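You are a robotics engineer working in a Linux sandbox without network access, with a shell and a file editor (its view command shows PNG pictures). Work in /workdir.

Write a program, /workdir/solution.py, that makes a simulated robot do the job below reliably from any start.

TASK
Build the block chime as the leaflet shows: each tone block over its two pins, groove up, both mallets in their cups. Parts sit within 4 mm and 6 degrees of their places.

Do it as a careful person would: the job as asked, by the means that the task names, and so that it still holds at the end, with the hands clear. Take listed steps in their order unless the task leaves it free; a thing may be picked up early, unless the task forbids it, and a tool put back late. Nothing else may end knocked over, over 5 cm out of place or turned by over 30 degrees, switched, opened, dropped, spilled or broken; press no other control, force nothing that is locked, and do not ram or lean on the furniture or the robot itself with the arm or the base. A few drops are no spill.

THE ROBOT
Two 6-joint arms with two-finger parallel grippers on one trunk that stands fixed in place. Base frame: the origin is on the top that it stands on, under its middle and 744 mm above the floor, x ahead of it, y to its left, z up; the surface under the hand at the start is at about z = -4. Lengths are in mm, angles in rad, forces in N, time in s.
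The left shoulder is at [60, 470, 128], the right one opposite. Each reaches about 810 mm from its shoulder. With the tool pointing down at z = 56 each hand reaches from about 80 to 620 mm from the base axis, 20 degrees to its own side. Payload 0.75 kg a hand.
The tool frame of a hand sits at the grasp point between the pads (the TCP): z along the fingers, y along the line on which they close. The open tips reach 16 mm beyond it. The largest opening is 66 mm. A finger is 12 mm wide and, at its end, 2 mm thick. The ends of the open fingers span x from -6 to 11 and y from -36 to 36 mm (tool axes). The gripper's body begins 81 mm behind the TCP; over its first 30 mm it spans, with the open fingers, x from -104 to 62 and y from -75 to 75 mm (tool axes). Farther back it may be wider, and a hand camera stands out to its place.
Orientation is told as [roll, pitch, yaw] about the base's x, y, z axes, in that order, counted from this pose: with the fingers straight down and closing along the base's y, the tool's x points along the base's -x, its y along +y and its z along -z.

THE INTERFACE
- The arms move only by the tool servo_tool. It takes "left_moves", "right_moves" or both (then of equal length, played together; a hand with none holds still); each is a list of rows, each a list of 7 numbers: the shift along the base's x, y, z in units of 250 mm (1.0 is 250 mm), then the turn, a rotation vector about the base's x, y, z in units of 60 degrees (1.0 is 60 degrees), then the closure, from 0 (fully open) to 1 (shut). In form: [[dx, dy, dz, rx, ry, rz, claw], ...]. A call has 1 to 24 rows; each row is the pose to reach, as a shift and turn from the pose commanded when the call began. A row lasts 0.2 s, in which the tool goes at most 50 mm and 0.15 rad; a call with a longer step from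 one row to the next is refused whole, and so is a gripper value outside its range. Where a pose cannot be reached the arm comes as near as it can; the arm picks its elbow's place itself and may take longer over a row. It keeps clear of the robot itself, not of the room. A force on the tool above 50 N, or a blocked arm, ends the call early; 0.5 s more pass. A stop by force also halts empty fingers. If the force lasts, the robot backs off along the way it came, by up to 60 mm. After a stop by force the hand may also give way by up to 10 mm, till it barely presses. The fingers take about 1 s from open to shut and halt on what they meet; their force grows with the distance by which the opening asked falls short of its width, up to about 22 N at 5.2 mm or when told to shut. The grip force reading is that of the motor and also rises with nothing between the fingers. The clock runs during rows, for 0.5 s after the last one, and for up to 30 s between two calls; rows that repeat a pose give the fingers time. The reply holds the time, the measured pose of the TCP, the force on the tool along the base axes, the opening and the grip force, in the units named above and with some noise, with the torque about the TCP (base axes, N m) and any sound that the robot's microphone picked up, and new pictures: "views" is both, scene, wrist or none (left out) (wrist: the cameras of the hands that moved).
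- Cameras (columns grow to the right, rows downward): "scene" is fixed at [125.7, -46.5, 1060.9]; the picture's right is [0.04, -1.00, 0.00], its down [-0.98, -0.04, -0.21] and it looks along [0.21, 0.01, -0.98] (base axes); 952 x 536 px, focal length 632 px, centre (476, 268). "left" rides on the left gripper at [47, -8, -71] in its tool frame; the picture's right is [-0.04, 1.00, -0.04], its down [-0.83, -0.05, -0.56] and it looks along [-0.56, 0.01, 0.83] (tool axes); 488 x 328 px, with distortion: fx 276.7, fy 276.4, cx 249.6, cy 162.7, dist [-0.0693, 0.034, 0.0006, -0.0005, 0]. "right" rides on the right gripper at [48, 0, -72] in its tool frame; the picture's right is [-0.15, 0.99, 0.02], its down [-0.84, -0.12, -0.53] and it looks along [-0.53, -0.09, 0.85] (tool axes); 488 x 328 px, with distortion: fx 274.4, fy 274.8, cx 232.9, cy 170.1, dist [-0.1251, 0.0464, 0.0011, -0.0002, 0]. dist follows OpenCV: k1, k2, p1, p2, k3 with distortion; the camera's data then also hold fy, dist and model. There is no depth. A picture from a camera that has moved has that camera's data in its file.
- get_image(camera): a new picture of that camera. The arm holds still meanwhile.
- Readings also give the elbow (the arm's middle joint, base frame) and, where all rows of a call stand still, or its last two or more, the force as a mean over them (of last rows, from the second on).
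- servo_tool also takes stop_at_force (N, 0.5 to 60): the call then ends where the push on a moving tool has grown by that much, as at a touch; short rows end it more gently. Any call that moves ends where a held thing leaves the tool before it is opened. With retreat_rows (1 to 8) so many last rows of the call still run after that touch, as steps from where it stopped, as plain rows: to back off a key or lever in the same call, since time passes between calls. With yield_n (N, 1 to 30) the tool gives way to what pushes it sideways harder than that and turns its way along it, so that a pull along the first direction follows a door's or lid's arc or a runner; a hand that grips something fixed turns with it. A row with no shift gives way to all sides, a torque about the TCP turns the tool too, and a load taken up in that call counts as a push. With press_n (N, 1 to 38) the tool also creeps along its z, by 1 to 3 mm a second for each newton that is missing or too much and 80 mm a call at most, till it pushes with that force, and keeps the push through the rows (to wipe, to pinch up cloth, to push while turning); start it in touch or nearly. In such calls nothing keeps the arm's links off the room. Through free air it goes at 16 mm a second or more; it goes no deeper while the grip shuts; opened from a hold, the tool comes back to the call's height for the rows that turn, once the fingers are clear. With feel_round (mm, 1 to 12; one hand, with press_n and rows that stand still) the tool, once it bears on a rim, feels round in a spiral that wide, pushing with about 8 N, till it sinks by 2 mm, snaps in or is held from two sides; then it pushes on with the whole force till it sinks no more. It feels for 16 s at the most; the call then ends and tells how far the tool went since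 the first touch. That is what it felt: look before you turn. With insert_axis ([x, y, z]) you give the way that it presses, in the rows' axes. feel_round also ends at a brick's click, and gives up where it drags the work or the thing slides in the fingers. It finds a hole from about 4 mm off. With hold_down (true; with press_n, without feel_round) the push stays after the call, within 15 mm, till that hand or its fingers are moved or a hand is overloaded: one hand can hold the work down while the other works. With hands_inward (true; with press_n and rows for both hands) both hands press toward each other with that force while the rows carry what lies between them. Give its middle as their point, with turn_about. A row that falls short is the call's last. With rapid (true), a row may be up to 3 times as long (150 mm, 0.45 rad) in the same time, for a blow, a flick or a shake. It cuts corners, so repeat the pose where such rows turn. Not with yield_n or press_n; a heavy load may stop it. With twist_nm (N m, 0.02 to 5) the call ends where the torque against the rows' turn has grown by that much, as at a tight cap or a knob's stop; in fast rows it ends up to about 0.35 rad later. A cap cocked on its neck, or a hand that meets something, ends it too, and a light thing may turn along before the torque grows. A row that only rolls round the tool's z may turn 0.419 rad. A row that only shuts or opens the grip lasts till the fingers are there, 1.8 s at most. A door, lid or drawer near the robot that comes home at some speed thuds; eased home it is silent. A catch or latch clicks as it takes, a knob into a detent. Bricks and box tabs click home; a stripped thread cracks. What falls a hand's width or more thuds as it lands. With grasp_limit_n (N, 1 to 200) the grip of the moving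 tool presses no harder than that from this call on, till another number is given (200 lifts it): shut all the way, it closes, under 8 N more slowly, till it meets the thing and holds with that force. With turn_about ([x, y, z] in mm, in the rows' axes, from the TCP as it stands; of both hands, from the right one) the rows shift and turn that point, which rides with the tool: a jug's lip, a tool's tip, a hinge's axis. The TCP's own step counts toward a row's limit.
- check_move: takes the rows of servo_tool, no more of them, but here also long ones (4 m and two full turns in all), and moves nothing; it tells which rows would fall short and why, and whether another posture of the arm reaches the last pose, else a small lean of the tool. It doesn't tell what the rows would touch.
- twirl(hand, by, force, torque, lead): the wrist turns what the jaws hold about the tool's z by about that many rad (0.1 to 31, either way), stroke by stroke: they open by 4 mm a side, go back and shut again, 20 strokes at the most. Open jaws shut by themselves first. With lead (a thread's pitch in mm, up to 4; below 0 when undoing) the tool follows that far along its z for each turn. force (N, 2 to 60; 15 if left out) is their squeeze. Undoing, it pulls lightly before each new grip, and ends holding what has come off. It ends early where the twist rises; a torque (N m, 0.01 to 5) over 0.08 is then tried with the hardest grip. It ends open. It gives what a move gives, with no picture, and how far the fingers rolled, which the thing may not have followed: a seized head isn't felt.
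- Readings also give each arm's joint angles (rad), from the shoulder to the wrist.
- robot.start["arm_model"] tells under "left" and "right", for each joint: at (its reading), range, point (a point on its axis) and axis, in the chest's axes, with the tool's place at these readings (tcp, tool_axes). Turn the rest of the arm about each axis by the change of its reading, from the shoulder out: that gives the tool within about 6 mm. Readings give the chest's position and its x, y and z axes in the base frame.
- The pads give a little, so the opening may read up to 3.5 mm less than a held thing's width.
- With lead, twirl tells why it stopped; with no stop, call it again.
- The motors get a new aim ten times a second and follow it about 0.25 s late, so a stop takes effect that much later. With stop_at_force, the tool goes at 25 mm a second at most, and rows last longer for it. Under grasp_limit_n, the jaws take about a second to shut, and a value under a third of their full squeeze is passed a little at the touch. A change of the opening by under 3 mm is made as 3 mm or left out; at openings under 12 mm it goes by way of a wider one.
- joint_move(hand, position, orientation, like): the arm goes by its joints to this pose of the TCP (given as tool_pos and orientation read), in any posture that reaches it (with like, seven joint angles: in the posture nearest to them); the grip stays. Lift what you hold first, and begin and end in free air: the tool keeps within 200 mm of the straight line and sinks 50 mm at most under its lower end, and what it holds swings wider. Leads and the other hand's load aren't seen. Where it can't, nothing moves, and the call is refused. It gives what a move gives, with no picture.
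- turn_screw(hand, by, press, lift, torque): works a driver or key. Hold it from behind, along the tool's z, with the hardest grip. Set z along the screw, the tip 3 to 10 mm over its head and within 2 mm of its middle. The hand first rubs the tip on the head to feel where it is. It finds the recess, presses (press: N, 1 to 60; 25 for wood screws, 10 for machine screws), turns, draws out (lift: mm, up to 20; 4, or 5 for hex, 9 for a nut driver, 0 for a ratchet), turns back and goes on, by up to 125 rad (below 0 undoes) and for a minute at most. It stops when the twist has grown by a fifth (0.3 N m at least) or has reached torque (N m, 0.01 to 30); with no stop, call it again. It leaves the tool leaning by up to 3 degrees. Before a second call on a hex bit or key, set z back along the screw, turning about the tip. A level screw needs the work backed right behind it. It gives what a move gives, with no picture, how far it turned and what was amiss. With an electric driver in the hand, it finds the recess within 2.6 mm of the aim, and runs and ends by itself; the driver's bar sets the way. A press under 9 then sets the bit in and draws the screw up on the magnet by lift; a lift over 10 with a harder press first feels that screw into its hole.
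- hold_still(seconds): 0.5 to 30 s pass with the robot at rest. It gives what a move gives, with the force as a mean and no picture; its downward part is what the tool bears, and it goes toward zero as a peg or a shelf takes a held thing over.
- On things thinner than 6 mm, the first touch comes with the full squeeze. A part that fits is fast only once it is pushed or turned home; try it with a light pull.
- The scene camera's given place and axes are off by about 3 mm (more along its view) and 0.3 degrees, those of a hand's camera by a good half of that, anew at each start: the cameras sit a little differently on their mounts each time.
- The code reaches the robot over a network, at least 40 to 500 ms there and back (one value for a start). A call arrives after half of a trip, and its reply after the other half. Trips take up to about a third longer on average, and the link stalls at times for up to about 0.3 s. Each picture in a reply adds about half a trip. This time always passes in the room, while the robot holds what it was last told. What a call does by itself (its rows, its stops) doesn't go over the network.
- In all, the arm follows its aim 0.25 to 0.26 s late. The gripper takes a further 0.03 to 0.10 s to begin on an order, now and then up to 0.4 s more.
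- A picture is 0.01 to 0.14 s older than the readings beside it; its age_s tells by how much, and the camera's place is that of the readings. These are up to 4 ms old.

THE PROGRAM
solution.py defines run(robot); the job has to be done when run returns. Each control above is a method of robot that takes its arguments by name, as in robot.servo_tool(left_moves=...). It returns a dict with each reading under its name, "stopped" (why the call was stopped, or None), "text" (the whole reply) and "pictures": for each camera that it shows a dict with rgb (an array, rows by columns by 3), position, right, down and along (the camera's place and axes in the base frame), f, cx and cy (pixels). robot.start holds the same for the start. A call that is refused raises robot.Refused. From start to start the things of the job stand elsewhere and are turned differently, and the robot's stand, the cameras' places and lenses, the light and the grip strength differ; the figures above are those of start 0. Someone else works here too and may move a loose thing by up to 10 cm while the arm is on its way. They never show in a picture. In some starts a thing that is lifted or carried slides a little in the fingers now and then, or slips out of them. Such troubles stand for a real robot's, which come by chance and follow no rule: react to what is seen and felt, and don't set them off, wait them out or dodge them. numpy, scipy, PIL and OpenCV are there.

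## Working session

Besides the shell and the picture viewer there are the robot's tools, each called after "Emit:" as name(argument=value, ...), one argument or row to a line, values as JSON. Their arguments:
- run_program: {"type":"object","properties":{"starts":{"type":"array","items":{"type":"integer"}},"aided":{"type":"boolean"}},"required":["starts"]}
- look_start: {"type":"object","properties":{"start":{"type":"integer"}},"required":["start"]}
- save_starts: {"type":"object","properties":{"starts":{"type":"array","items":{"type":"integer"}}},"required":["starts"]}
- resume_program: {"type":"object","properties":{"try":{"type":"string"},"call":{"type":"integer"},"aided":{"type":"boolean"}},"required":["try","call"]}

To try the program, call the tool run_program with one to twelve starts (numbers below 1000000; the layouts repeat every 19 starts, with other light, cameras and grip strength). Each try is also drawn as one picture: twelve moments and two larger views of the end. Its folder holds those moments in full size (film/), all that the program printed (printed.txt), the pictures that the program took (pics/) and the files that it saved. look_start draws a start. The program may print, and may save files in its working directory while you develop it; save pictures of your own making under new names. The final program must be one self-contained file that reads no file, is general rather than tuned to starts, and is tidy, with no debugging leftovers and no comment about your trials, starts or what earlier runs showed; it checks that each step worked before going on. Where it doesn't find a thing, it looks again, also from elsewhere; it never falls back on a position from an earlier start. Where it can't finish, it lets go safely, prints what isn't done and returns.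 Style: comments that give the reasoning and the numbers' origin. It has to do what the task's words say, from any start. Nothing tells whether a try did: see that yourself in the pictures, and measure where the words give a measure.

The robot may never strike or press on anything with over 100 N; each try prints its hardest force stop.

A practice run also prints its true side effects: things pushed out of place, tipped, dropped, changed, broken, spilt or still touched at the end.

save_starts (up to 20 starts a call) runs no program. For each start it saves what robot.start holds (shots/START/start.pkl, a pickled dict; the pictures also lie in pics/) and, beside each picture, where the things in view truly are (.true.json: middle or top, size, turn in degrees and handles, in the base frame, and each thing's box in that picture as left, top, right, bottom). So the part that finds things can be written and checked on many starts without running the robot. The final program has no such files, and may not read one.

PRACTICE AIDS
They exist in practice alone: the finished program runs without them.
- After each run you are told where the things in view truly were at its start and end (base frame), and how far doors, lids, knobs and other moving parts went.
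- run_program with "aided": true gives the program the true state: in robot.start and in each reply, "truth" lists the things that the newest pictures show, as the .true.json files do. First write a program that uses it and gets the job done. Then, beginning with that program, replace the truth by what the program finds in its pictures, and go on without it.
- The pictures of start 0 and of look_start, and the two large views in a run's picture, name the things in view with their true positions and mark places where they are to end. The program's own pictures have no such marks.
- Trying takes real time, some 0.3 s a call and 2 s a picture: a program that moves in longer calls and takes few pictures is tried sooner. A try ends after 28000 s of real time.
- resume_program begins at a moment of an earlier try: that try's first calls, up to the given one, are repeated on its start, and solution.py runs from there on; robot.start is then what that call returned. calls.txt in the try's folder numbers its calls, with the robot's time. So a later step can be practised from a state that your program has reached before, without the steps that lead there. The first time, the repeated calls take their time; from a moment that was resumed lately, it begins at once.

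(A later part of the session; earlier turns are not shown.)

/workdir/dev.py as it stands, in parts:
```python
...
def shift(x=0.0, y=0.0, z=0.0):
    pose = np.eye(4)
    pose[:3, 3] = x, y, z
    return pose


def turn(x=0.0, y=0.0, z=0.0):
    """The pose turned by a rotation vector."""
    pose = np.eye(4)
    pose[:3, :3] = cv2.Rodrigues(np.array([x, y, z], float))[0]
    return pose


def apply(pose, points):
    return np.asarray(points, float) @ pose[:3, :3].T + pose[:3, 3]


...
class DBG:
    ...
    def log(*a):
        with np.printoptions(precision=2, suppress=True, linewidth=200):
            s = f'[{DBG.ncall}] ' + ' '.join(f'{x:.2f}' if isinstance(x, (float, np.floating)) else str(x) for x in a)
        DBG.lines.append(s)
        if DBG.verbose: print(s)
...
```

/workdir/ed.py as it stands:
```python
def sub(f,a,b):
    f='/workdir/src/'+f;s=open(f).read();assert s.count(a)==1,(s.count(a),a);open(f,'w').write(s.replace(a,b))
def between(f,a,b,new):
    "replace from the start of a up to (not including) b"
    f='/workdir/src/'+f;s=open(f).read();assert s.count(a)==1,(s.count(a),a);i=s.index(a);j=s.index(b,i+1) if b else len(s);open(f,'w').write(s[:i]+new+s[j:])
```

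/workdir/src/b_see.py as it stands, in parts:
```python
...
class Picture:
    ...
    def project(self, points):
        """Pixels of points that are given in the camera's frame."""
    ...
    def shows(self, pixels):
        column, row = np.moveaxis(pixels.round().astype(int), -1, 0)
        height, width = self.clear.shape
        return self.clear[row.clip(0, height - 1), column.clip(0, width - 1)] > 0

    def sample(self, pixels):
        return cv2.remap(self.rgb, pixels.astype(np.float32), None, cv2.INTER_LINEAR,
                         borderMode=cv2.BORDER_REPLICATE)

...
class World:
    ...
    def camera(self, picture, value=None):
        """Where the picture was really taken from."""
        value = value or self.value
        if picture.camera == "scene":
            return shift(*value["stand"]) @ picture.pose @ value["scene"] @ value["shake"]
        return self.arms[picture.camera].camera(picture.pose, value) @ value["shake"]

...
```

View /workdir/v/l1.png

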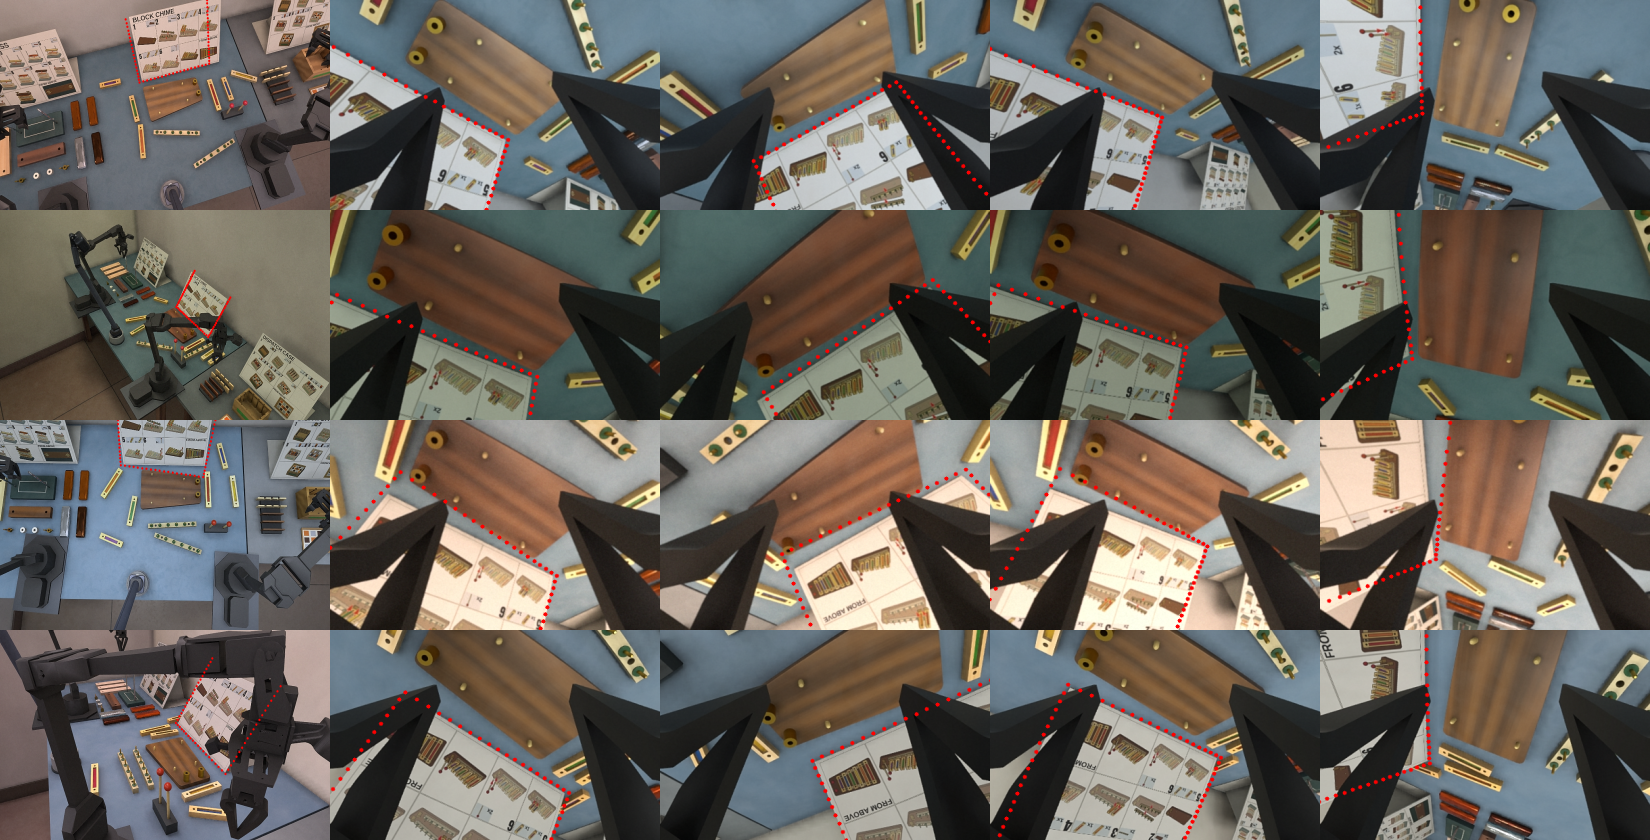

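```bash
cd /workdir && export OMP_NUM_THREADS=1; python - <<'E'
from ed import *
between('b_see.py','        sheet, scores = turn(z=yaw) @ slant, []','    boxes = []\n    for _, sheet','''        sheet, scores = turn(z=yaw) @ slant, []
        probes = [feet[:, None] + apply(sheet, border * width + k * inward) for k in (-1, 1, 4)]
        for picture in pictures:
            pixels = [picture.project(apply(inv(world.camera(picture)), at)) for at in probes]
            outer, inner, deep = (np.log(picture.sample(at).min(2) + 10) for at in pixels)
            # Where it gets whiter still further in, this is some other edge before the sheet.
            step = (inner - outer).clip(None, 0.5) - 2 * (deep - inner - 0.05).clip(0)
            shown = picture.shows(pixels[0]) & picture.shows(pixels[1])
            scores.append((step.clip(-0.1) * shown).mean(1) * width / 420)
        # A whole border scores 0.5.  Nearly half of it in one view will do, or more in several.
        total = np.sum(scores, axis=0)
        found += [(total[i], shift(*feet[i]) @ sheet, width)
                  for i in np.flatnonzero((np.max(scores, axis=0) > 0.2) | (total > 0.5))]
''')
E
python build.py dev; (python t_l.py 028:{190,192,193,194,195,196,197} > o1.txt 2>&1 &) ; SHOW=1 python t_l.py 028:198 029:200 029:202 029:207; cat o1.txt
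```

```text
028:198 [15, 18, 21, 24] ['1.00 [ 512. -188.] 444', '0.56 [544. 580.] 460', '0.25 [ 488. -884.] 412'] was ['0.49 [ 520. -196.] 444'] 17
029:200 [40, 43, 46, 49] ['0.71 [ 552. -148.] 380', '0.38 [576. 604.] 380', '0.33 [ 512. -876.] 396'] was ['0.45 [536. 564.] 396'] 18
029:202 [15, 18, 21, 24] ['0.92 [552. -76.] 444', '0.36 [496. 604.] 444', '0.24 [ 544. -884.] 476'] was ['0.44 [544. -76.] 428'] 18
029:207 [15, 18, 21, 24] ['0.89 [544. -44.] 428', '0.47 [504. 604.] 428'] was ['0.36 [648. 124.] 396'] 18
028:190 [15, 18, 21, 24] ['1.12 [ 576. -100.] 412', '0.46 [496. 604.] 428', '0.29 [ 584. -852.] 396'] was ['0.49 [ 568. -108.] 412'] 17
028:192 [13, 16, 19, 22] ['0.98 [ 528. -116.] 444', '0.33 [496. 476.] 460', '0.24 [ 520. -980.] 444'] was ['0.46 [ 528. -116.] 460'] 18
028:193 [15, 18, 21, 24] ['0.85 [ 552. -124.] 444', '0.43 [528. 588.] 476', '0.36 [ 496. -884.] 444'] was ['0.47 [ 552. -124.] 444'] 18
028:194 [15, 18, 21, 24] ['1.13 [ 552. -124.] 412', '0.40 [528. 596.] 460', '0.27 [ 520. -892.] 444'] was ['0.49 [ 560. -124.] 412'] 18
028:195 [14, 17, 20, 23] ['1.07 [ 584. -188.] 412', '0.20 [ 608. -972.] 476'] was ['0.43 [ 584. -196.] 412'] 18
028:196 [15, 18, 21, 24] ['1.18 [568. -92.] 444', '0.36 [512. 596.] 476', '0.23 [ 568. -892.] 476'] was ['0.46 [ 560. -100.] 444'] 18
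028:197 [15, 18, 21, 24] ['1.14 [ 536. -116.] 412', '0.64 [560. 532.] 412', '0.34 [ 464. -916.] 396'] was ['0.49 [ 520. -116.] 396'] 18
```

View /workdir/v/l1.png

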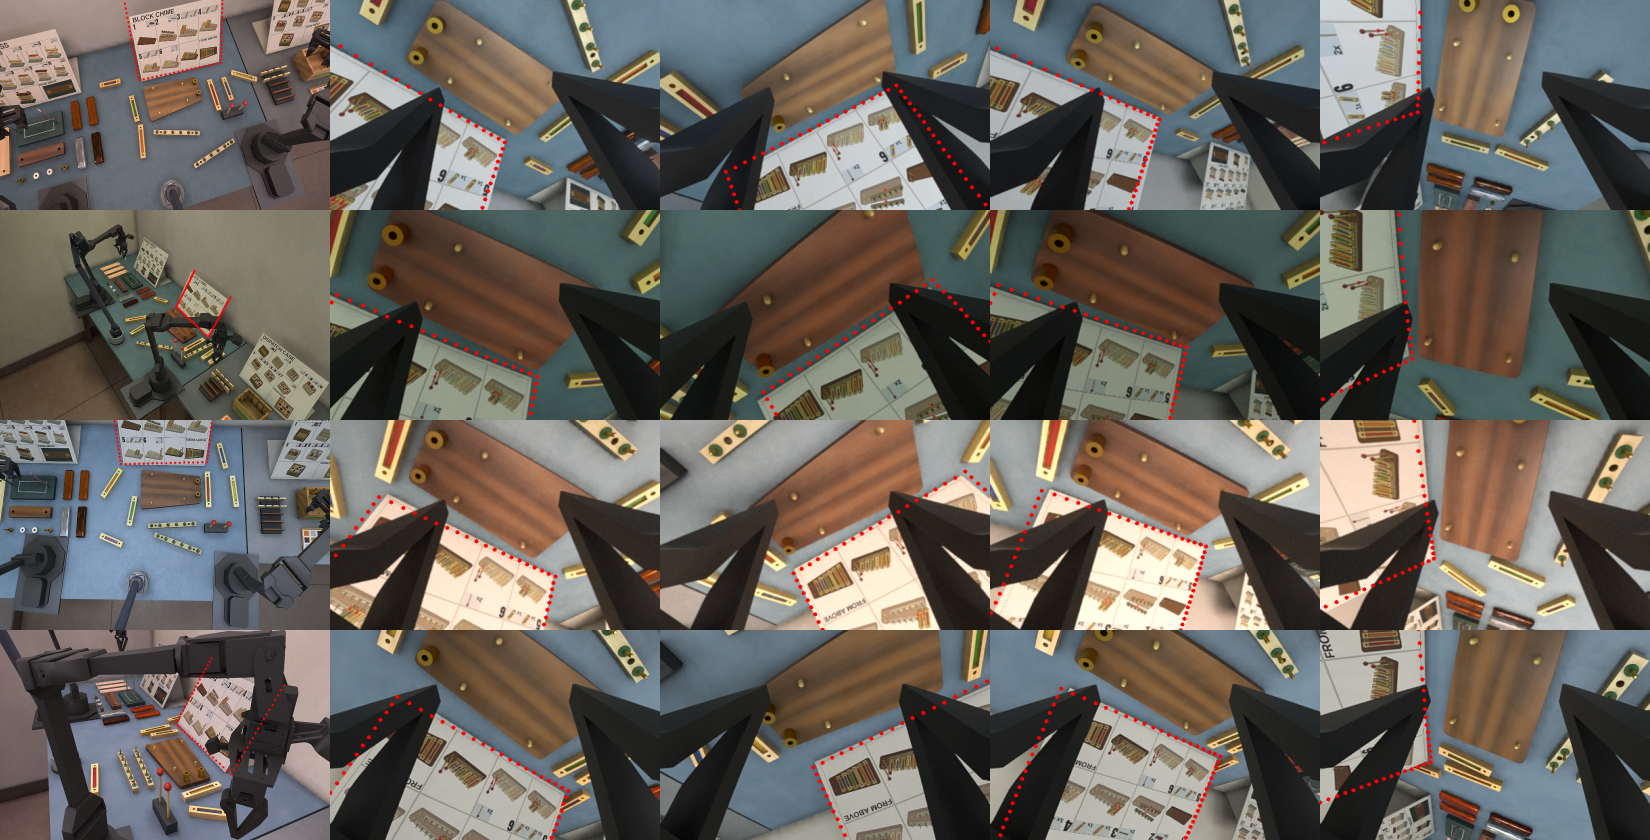

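Emit:
run_program(
  starts=[209,211,212,213,214,215,216,217,218],
)

```text
start 209: the program ran to its end; ended at 815 s after 725 calls; force stops 0; side effects: none; picture: runs/030_start209/film.png
truly, at the start (base frame, mm): chime base middle [455.0, -114.0, 19.0], turned -85.0 degrees; pinned rail middle [233.0, -146.0, 18.0], turned -82.0 degrees; pinned rail middle [284.0, -23.0, 18.0], turned -92.0 degrees; red grooved tone block middle [487.0, -335.0, 5.0], turned -151.0 degrees; orange grooved tone block middle [188.0, 158.0, 5.0], turned -165.0 degrees; yellow grooved tone block middle [433.0, -438.0, 5.0], turned 0.0 degrees; green grooved tone block middle [427.0, 88.0, 5.0], turned 0.0 degrees; blue grooved tone block middle [75.0, -317.0, 5.0], turned 141.0 degrees; purple grooved tone block middle [558.0, 210.0, 5.0], turned -17.0 degrees; mallet middle [287.0, -331.0, 72.0], turned -84.0 degrees; mallet middle [291.0, -399.0, 72.0], turned -84.0 degrees; slim dark foil packet middle [245.0, 303.0, 6.0], turned 6.0 degrees; slim copper foil packet middle [414.0, 320.0, 6.0], turned 6.0 degrees; slim silver foil packet middle [237.0, 383.0, 6.0], turned 6.0 degrees; slim copper foil packet middle [406.0, 399.0, 6.0], turned 6.0 degrees; leaflet middle [659.0, -94.0, 120.0], turned -84.0 degrees
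truly, at the end (base frame, mm): chime base middle [454.0, -114.0, 19.0], turned -85.0 degrees; pinned rail middle [396.0, -104.0, 35.0], turned -78.0 degrees; pinned rail middle [510.0, -94.0, 35.0], turned -92.0 degrees; red grooved tone block middle [444.0, 6.0, 44.0], turned -175.0 degrees; orange grooved tone block middle [447.0, -38.0, 44.0], turned 5.0 degrees; yellow grooved tone block middle [451.0, -78.0, 44.0], turned 5.0 degrees; green grooved tone block middle [454.0, -120.0, 44.0], turned 5.0 degrees; blue grooved tone block middle [459.0, -159.0, 44.0], turned -175.0 degrees; purple grooved tone block middle [462.0, -201.0, 44.0], turned 5.0 degrees; mallet middle [494.0, -248.0, 84.0], turned -86.0 degrees; mallet middle [432.0, -252.0, 84.0], turned -84.0 degrees; short divider middle [314.0, -645.0, 16.0], turned -84.0 degrees; short divider middle [348.0, -641.0, 16.0], turned -84.0 degrees; short divider middle [382.0, -638.0, 16.0], turned -84.0 degrees; press base middle [374.0, 572.0, 94.0], turned -84.0 degrees; press beam middle [260.0, 561.0, 7.0], turned -84.0 degrees
The chime is built.
[725] END calls 725 pics 141 real s 768.30 cpu 76.21

start 211: the program ran to its end; ended at 675 s after 521 calls; force stops 0; side effects: none; picture: runs/030_start211/film.png
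truly, at the start (base frame, mm): chime base middle [400.0, -217.0, 15.0], turned -89.0 degrees; pinned rail middle [184.0, -137.0, 15.0], turned 90.0 degrees; pinned rail middle [80.0, -181.0, 15.0], turned 82.0 degrees; red grooved tone block middle [481.0, -403.0, 3.0], turned -2.0 degrees; orange grooved tone block middle [247.0, -109.0, 3.0], turned -73.0 degrees; yellow grooved tone block middle [427.0, -516.0, 3.0], turned -113.0 degrees; green grooved tone block middle [378.0, -3.0, 3.0], turned -7.0 degrees; blue grooved tone block middle [214.0, -321.0, 3.0], turned 47.0 degrees; purple grooved tone block middle [353.0, 78.0, 3.0], turned 0.0 degrees; mallet middle [253.0, -439.0, 64.0], turned -87.0 degrees; mallet middle [254.0, -501.0, 64.0], turned -87.0 degrees; press base middle [382.0, 461.0, 93.0], turned -87.0 degrees; leaflet middle [600.0, 472.0, 134.0], turned -87.0 degrees; press beam middle [267.0, 456.0, 6.0], turned -87.0 degrees; slim copper foil packet middle [406.0, 287.0, 4.0], turned 3.0 degrees; white collar middle [189.0, 422.0, 2.0], turned -87.0 degrees
truly, at the end (base frame, mm): chime base middle [401.0, -217.0, 15.0], turned -89.0 degrees; pinned rail middle [350.0, -203.0, 30.0], turned 98.0 degrees; pinned rail middle [454.0, -202.0, 30.0], turned 84.0 degrees; red grooved tone block middle [401.0, -108.0, 38.0], turned 1.0 degrees; orange grooved tone block middle [402.0, -145.0, 38.0], turned -179.0 degrees; yellow grooved tone block middle [402.0, -182.0, 38.0], turned -179.0 degrees; green grooved tone block middle [403.0, -220.0, 38.0], turned 1.0 degrees; blue grooved tone block middle [401.0, -258.0, 38.0], turned 1.0 degrees; purple grooved tone block middle [404.0, -298.0, 38.0], turned -179.0 degrees; mallet middle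 [377.0, -340.0, 74.0], turned -87.0 degrees; mallet middle [431.0, -340.0, 74.0], turned -66.0 degrees; short divider middle [298.0, -749.0, 15.0], turned -87.0 degrees; short divider middle [263.0, -751.0, 15.0], turned -87.0 degrees; short divider middle [333.0, -748.0, 15.0], turned -87.0 degrees; press base middle [382.0, 461.0, 93.0], turned -87.0 degrees; long divider middle [368.0, -746.0, 15.0], turned -87.0 degrees
The chime is built.
[521] END calls 521 pics 127 real s 668.97 cpu 70.01

start 212: the program ran to its end; ended at 696 s after 508 calls; force stops 0; side effects: none; picture: runs/030_start212/film.png
truly, at the start (base frame, mm): chime base middle [368.0, -117.0, 21.0], turned -89.0 degrees; pinned rail middle [212.0, -86.0, 21.0], turned -89.0 degrees; pinned rail middle [95.0, -198.0, 21.0], turned -73.0 degrees; red grooved tone block middle [390.0, -315.0, 8.0], turned -2.0 degrees; orange grooved tone block middle [454.0, 168.0, 8.0], turned 39.0 degrees; yellow grooved tone block middle [317.0, -510.0, 8.0], turned 26.0 degrees; green grooved tone block middle [501.0, -15.0, 8.0], turned 96.0 degrees; blue grooved tone block middle [432.0, -407.0, 8.0], turned 6.0 degrees; purple grooved tone block middle [259.0, 108.0, 8.0], turned 28.0 degrees; mallet middle [249.0, -336.0, 75.0], turned -89.0 degrees; mallet middle [250.0, -403.0, 75.0], turned -89.0 degrees; slim dark foil packet middle [257.0, 302.0, 9.0], turned 1.0 degrees; slim copper foil packet middle [427.0, 304.0, 9.0], turned 1.0 degrees; leaflet middle [637.0, -128.0, 134.0], turned -89.0 degrees; slim silver foil packet middle [256.0, 382.0, 9.0], turned 1.0 degrees; slim copper foil packet middle [426.0, 384.0, 9.0], turned 1.0 degrees
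truly, at the end (base frame, mm): chime base middle [368.0, -117.0, 21.0], turned -89.0 degrees; pinned rail middle [425.0, -100.0, 37.0], turned -96.0 degrees; pinned rail middle [310.0, -102.0, 37.0], turned -82.0 degrees; red grooved tone block middle [366.0, 5.0, 46.0], turned 1.0 degrees; orange grooved tone block middle [365.0, -38.0, 46.0], turned 1.0 degrees; yellow grooved tone block middle [366.0, -81.0, 46.0], turned 1.0 degrees; green grooved tone block middle [368.0, -122.0, 46.0], turned 1.0 degrees; blue grooved tone block middle [368.0, -164.0, 46.0], turned 1.0 degrees; purple grooved tone block middle [370.0, -205.0, 46.0], turned 1.0 degrees; mallet middle [401.0, -253.0, 86.0], turned -89.0 degrees; mallet middle [341.0, -255.0, 86.0], turned -90.0 degrees; short divider middle [282.0, -648.0, 19.0], turned -89.0 degrees; short divider middle [247.0, -648.0, 19.0], turned -89.0 degrees; short divider middle [317.0, -647.0, 19.0], turned -89.0 degrees; long divider middle [351.0, -647.0, 19.0], turned -89.0 degrees; long divider middle [386.0, -646.0, 19.0], turned -89.0 degrees
The chime is built.
[508] END calls 508 pics 124 real s 684.32 cpu 76.79

start 213: the program ran to its end; ended at 770 s after 543 calls; force stops 0; side effects: none; picture: runs/030_start213/film.png
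truly, at the start (base frame, mm): chime base middle [423.0, -117.0, 13.0], turned -89.0 degrees; pinned rail middle [124.0, -122.0, 13.0], turned -148.0 degrees; pinned rail middle [183.0, -259.0, 13.0], turned -169.0 degrees; red grooved tone block middle [558.0, -445.0, 0.0], turned 123.0 degrees; orange grooved tone block middle [203.0, 15.0, 0.0], turned 15.0 degrees; yellow grooved tone block middle [231.0, -508.0, 0.0], turned -45.0 degrees; green grooved tone block middle [371.0, 114.0, 0.0], turned -9.0 degrees; blue grooved tone block middle [373.0, -419.0, 0.0], turned -24.0 degrees; purple grooved tone block middle [509.0, 149.0, 0.0], turned 107.0 degrees; mallet middle [252.0, -340.0, 64.0], turned -88.0 degrees; mallet middle [254.0, -402.0, 64.0], turned -88.0 degrees; long divider middle [398.0, -644.0, 11.0], turned -88.0 degrees; slim dark foil packet middle [248.0, 301.0, 2.0], turned 2.0 degrees; long divider middle [364.0, -645.0, 11.0], turned -88.0 degrees; leaflet middle [638.0, -119.0, 117.0], turned -88.0 degrees; short divider middle [330.0, -646.0, 11.0], turned -88.0 degrees
truly, at the end (base frame, mm): chime base middle [423.0, -117.0, 13.0], turned -89.0 degrees; pinned rail middle [476.0, -101.0, 28.0], turned -96.0 degrees; pinned rail middle [368.0, -102.0, 28.0], turned -82.0 degrees; red grooved tone block middle [420.0, -4.0, 37.0], turned -180.0 degrees; orange grooved tone block middle [421.0, -43.0, 37.0], turned 1.0 degrees; yellow grooved tone block middle [423.0, -81.0, 37.0], turned 1.0 degrees; green grooved tone block middle [422.0, -122.0, 37.0], turned 1.0 degrees; blue grooved tone block middle [422.0, -162.0, 37.0], turned 0.0 degrees; purple grooved tone block middle [424.0, -200.0, 37.0], turned -180.0 degrees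; mallet middle [453.0, -246.0, 74.0], turned -87.0 degrees; mallet middle [396.0, -244.0, 74.0], turned -88.0 degrees; short divider middle [262.0, -649.0, 11.0], turned -88.0 degrees; short divider middle [296.0, -648.0, 11.0], turned -88.0 degrees; short divider middle [330.0, -646.0, 11.0], turned -88.0 degrees; long divider middle [364.0, -645.0, 11.0], turned -88.0 degrees; press beam middle [278.0, 558.0, 3.0], turned -88.0 degrees
The chime is built.
[543] END calls 543 pics 123 real s 694.82 cpu 67.99

start 214: the program ran to its end; ended at 690 s after 578 calls; force stops 0; side effects: none; picture: runs/030_start214/film.png
truly, at the start (base frame, mm): chime base middle [446.0, -269.0, 21.0], turned -87.0 degrees; pinned rail middle [176.0, -258.0, 20.0], turned -64.0 degrees; pinned rail middle [279.0, -195.0, 20.0], turned -80.0 degrees; red grooved tone block middle [288.0, -552.0, 7.0], turned -170.0 degrees; orange grooved tone block middle [484.0, 47.0, 7.0], turned 0.0 degrees; yellow grooved tone block middle [503.0, -537.0, 7.0], turned -2.0 degrees; green grooved tone block middle [466.0, -36.0, 7.0], turned -6.0 degrees; blue grooved tone block middle [438.0, -476.0, 7.0], turned 9.0 degrees; purple grooved tone block middle [377.0, 116.0, 7.0], turned 180.0 degrees; mallet middle [306.0, -432.0, 76.0], turned -83.0 degrees; mallet middle [314.0, -501.0, 76.0], turned -83.0 degrees; press base middle [374.0, 473.0, 95.0], turned -83.0 degrees; leaflet middle [591.0, 499.0, 122.0], turned -83.0 degrees; slim copper foil packet middle [409.0, 301.0, 7.0], turned 7.0 degrees; slim silver foil packet middle [240.0, 282.0, 7.0], turned 7.0 degrees; slim copper foil packet middle [418.0, 222.0, 7.0], turned 7.0 degrees
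truly, at the end (base frame, mm): chime base middle [446.0, -269.0, 21.0], turned -87.0 degrees; pinned rail middle [386.0, -256.0, 37.0], turned -79.0 degrees; pinned rail middle [504.0, -250.0, 37.0], turned -94.0 degrees; red grooved tone block middle [439.0, -146.0, 46.0], turned 3.0 degrees; orange grooved tone block middle [442.0, -188.0, 46.0], turned 3.0 degrees; yellow grooved tone block middle [443.0, -232.0, 46.0], turned 3.0 degrees; green grooved tone block middle [446.0, -276.0, 46.0], turned 3.0 degrees; blue grooved tone block middle [449.0, -318.0, 46.0], turned 3.0 degrees; purple grooved tone block middle [451.0, -361.0, 46.0], turned -177.0 degrees; mallet middle [423.0, -412.0, 88.0], turned -83.0 degrees; mallet middle [487.0, -407.0, 88.0], turned -80.0 degrees; short divider middle [335.0, -744.0, 17.0], turned -83.0 degrees; press base middle [374.0, 473.0, 95.0], turned -83.0 degrees; short divider middle [370.0, -740.0, 17.0], turned -83.0 degrees; short divider middle [405.0, -736.0, 17.0], turned -83.0 degrees; long divider middle [440.0, -732.0, 17.0], turned -83.0 degrees
The chime is built.
[578] END calls 578 pics 140 real s 698.84 cpu 88.59

start 215: the program ran to its end; ended at 807 s after 562 calls; force stops 0; side effects: none; picture: runs/030_start215/film.png
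truly, at the start (base frame, mm): chime base middle [424.0, -135.0, 13.0], turned -89.0 degrees; pinned rail middle [267.0, -124.0, 12.0], turned -75.0 degrees; pinned rail middle [140.0, -162.0, 12.0], turned -86.0 degrees; red grooved tone block middle [355.0, -386.0, 0.0], turned -104.0 degrees; orange grooved tone block middle [405.0, 145.0, 0.0], turned -147.0 degrees; yellow grooved tone block middle [501.0, -512.0, 0.0], turned 165.0 degrees; green grooved tone block middle [258.0, 74.0, 0.0], turned 49.0 degrees; blue grooved tone block middle [508.0, -384.0, 0.0], turned -72.0 degrees; purple grooved tone block middle [576.0, 202.0, 0.0], turned 34.0 degrees; mallet middle [283.0, -346.0, 60.0], turned -85.0 degrees; mallet middle [285.0, -407.0, 60.0], turned -86.0 degrees; slim dark foil packet middle [252.0, 292.0, 2.0], turned 4.0 degrees; slim copper foil packet middle [421.0, 306.0, 2.0], turned 4.0 degrees; leaflet middle [653.0, -86.0, 130.0], turned -85.0 degrees; slim silver foil packet middle [245.0, 372.0, 2.0], turned 4.0 degrees; slim copper foil packet middle [415.0, 386.0, 2.0], turned 4.0 degrees
truly, at the end (base frame, mm): chime base middle [424.0, -136.0, 13.0], turned -89.0 degrees; pinned rail middle [372.0, -123.0, 27.0], turned -82.0 degrees; pinned rail middle [474.0, -122.0, 27.0], turned -96.0 degrees; red grooved tone block middle [421.0, -29.0, 35.0], turned 0.0 degrees; orange grooved tone block middle [422.0, -67.0, 35.0], turned 1.0 degrees; yellow grooved tone block middle [423.0, -103.0, 35.0], turned -180.0 degrees; green grooved tone block middle [423.0, -142.0, 35.0], turned 0.0 degrees; blue grooved tone block middle [424.0, -178.0, 35.0], turned 1.0 degrees; purple grooved tone block middle [425.0, -215.0, 35.0],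 turned 0.0 degrees; mallet middle [453.0, -256.0, 71.0], turned -86.0 degrees; mallet middle [399.0, -255.0, 71.0], turned -84.0 degrees; short divider middle [304.0, -656.0, 12.0], turned -86.0 degrees; short divider middle [337.0, -654.0, 12.0], turned -86.0 degrees; short divider middle [371.0, -651.0, 12.0], turned -86.0 degrees; press beam middle [272.0, 550.0, 4.0], turned -86.0 degrees; press base middle [386.0, 559.0, 91.0], turned -86.0 degrees
The chime is built.
[562] END calls 562 pics 129 real s 728.48 cpu 70.32

start 216: the program ran to its end; ended at 720 s after 536 calls; force stops 0; side effects: none; picture: runs/030_start216/film.png
truly, at the start (base frame, mm): chime base middle [382.0, -141.0, 21.0], turned -90.0 degrees; pinned rail middle [238.0, -164.0, 20.0], turned -102.0 degrees; pinned rail middle [115.0, -223.0, 20.0], turned 84.0 degrees; red grooved tone block middle [395.0, -391.0, 8.0], turned -7.0 degrees; orange grooved tone block middle [277.0, 210.0, 8.0], turned -179.0 degrees; yellow grooved tone block middle [310.0, -531.0, 8.0], turned -173.0 degrees; green grooved tone block middle [422.0, 138.0, 8.0], turned -175.0 degrees; blue grooved tone block middle [482.0, -521.0, 8.0], turned 46.0 degrees; purple grooved tone block middle [158.0, 42.0, 8.0], turned 47.0 degrees; mallet middle [233.0, -366.0, 73.0], turned -91.0 degrees; mallet middle [234.0, -433.0, 73.0], turned -87.0 degrees; slim copper foil packet middle [435.0, 266.0, 9.0], turned -1.0 degrees; slim dark foil packet middle [265.0, 270.0, 9.0], turned -1.0 degrees; leaflet middle [621.0, -111.0, 124.0], turned -88.0 degrees; slim copper foil packet middle [437.0, 346.0, 9.0], turned -1.0 degrees; slim silver foil packet middle [267.0, 350.0, 9.0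], turned -1.0 degrees
truly, at the end (base frame, mm): chime base middle [382.0, -141.0, 21.0], turned -90.0 degrees; pinned rail middle [326.0, -125.0, 36.0], turned -83.0 degrees; pinned rail middle [437.0, -126.0, 36.0], turned 83.0 degrees; red grooved tone block middle [382.0, -26.0, 45.0], turned 0.0 degrees; orange grooved tone block middle [381.0, -66.0, 45.0], turned 0.0 degrees; yellow grooved tone block middle [381.0, -106.0, 45.0], turned 180.0 degrees; green grooved tone block middle [381.0, -145.0, 45.0], turned -1.0 degrees; blue grooved tone block middle [381.0, -185.0, 45.0], turned -1.0 degrees; purple grooved tone block middle [380.0, -226.0, 45.0], turned -1.0 degrees; mallet middle [409.0, -270.0, 84.0], turned -88.0 degrees; mallet middle [349.0, -273.0, 84.0], turned -46.0 degrees; short divider middle [291.0, -681.0, 19.0], turned -91.0 degrees; short divider middle [256.0, -680.0, 19.0], turned -91.0 degrees; long divider middle [326.0, -682.0, 19.0], turned -91.0 degrees; short divider middle [221.0, -680.0, 19.0], turned -91.0 degrees; long divider middle [360.0, -682.0, 19.0], turned -91.0 degrees
The chime is built.
[536] END calls 536 pics 122 real s 681.05 cpu 67.43

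start 217: the program ran to its end; ended at 708 s after 590 calls; force stops 0; side effects: none; picture: runs/030_start217/film.png
truly, at the start (base frame, mm): chime base middle [400.0, -119.0, 17.0], turned -89.0 degrees; pinned rail middle [103.0, -235.0, 16.0], turned 104.0 degrees; pinned rail middle [232.0, -88.0, 16.0], turned -106.0 degrees; red grooved tone block middle [353.0, -321.0, 4.0], turned 0.0 degrees; orange grooved tone block middle [240.0, 83.0, 4.0], turned 173.0 degrees; yellow grooved tone block middle [401.0, -505.0, 4.0], turned 58.0 degrees; green grooved tone block middle [393.0, 86.0, 4.0], turned 2.0 degrees; blue grooved tone block middle [363.0, -398.0, 4.0], turned -179.0 degrees; purple grooved tone block middle [545.0, 181.0, 4.0], turned -92.0 degrees; mallet middle [248.0, -346.0, 65.0], turned -90.0 degrees; slim dark foil packet middle [266.0, 292.0, 7.0], turned 0.0 degrees; slim copper foil packet middle [436.0, 292.0, 7.0], turned 0.0 degrees; leaflet middle [611.0, -195.0, 131.0], turned -91.0 degrees; slim silver foil packet middle [266.0, 372.0, 7.0], turned 0.0 degrees; slim copper foil packet middle [436.0, 372.0, 7.0], turned 0.0 degrees; wing nut middle [226.0, 449.0, 8.0], turned -90.0 degrees
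truly, at the end (base frame, mm): chime base middle [400.0, -119.0, 17.0], turned -89.0 degrees; pinned rail middle [349.0, -105.0, 31.0], turned 98.0 degrees; pinned rail middle [452.0, -104.0, 31.0], turned -96.0 degrees; red grooved tone block middle [398.0, -10.0, 39.0], turned 1.0 degrees; orange grooved tone block middle [400.0, -49.0, 39.0], turned -179.0 degrees; yellow grooved tone block middle [401.0, -85.0, 39.0], turned 1.0 degrees; green grooved tone block middle [401.0, -123.0, 39.0], turned -180.0 degrees; blue grooved tone block middle [402.0, -161.0, 39.0], turned -180.0 degrees; purple grooved tone block middle [402.0, -199.0, 39.0], turned -180.0 degrees; mallet middle [431.0, -241.0, 75.0], turned -87.0 degrees; mallet middle [376.0, -240.0, 75.0], turned -88.0 degrees; short divider middle [276.0, -658.0, 17.0], turned -90.0 degrees; short divider middle [312.0, -658.0, 17.0], turned -90.0 degrees; short divider middle [241.0, -658.0, 17.0], turned -90.0 degrees; long divider middle [347.0, -658.0, 17.0], turned -90.0 degrees; long divider middle [383.0, -658.0, 17.0], turned -90.0 degrees
The chime is built.
[590] END calls 590 pics 139 real s 725.74 cpu 85.35

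start 218: the program ran to its end; ended at 867 s after 391 calls; force stops 0; side effects: none; picture: runs/030_start218/film.png
truly, at the start (base frame, mm): chime base middle [378.0, -102.0, 22.0], turned 100.0 degrees; pinned rail middle [173.0, 4.0, 22.0], turned 89.0 degrees; pinned rail middle [106.0, -196.0, 22.0], turned 104.0 degrees; red grooved tone block middle [392.0, -312.0, 8.0], turned 2.0 degrees; orange grooved tone block middle [388.0, 163.0, 8.0], turned 5.0 degrees; yellow grooved tone block middle [349.0, -488.0, 8.0], turned -22.0 degrees; green grooved tone block middle [417.0, 118.0, 8.0], turned -171.0 degrees; blue grooved tone block middle [462.0, -387.0, 8.0], turned -170.0 degrees; purple grooved tone block middle [563.0, 219.0, 8.0], turned -7.0 degrees; mallet middle [267.0, -316.0, 77.0], turned -85.0 degrees; mallet middle [273.0, -385.0, 77.0], turned -85.0 degrees; slim copper foil packet middle [398.0, 335.0, 9.0], turned 5.0 degrees; slim dark foil packet middle [229.0, 320.0, 9.0], turned 5.0 degrees; leaflet middle [635.0, -65.0, 135.0], turned -86.0 degrees; slim copper foil packet middle [391.0, 414.0, 9.0], turned 5.0 degrees; slim silver foil packet middle [222.0, 399.0, 9.0], turned 5.0 degrees
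truly, at the end (base frame, mm): chime base middle [378.0, -102.0, 22.0], turned 100.0 degrees; pinned rail middle [173.0, 4.0, 22.0], turned 89.0 degrees; pinned rail middle [106.0, -196.0, 22.0], turned 104.0 degrees; red grooved tone block middle [392.0, -312.0, 8.0], turned 2.0 degrees; orange grooved tone block middle [388.0, 163.0, 8.0], turned 5.0 degrees; yellow grooved tone block middle [349.0, -488.0, 8.0], turned -22.0 degrees; green grooved tone block middle [417.0, 118.0, 8.0], turned -171.0 degrees; blue grooved tone block middle [462.0, -387.0, 8.0], turned -170.0 degrees; purple grooved tone block middle [563.0, 219.0, 8.0], turned -7.0 degrees; mallet middle [267.0, -316.0, 77.0], turned -85.0 degrees; mallet middle [273.0, -385.0, 77.0], turned -85.0 degrees; short divider middle [286.0, -629.0, 19.0], turned -85.0 degrees; short divider middle [321.0, -626.0, 19.0], turned -85.0 degrees; short divider middle [356.0, -623.0, 19.0], turned -85.0 degrees; press base middle [361.0, 587.0, 97.0], turned -85.0 degrees; slim copper foil packet middle [391.0, 414.0, 9.0], turned 5.0 degrees
Not done: base, first rail, second rail, red block, orange block, yellow block, green block, blue block, purple block, first mallet, second mallet.  Last trouble: the base was not found.
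[391] END calls 391 pics 160 real s 927.79 cpu 331.91
```

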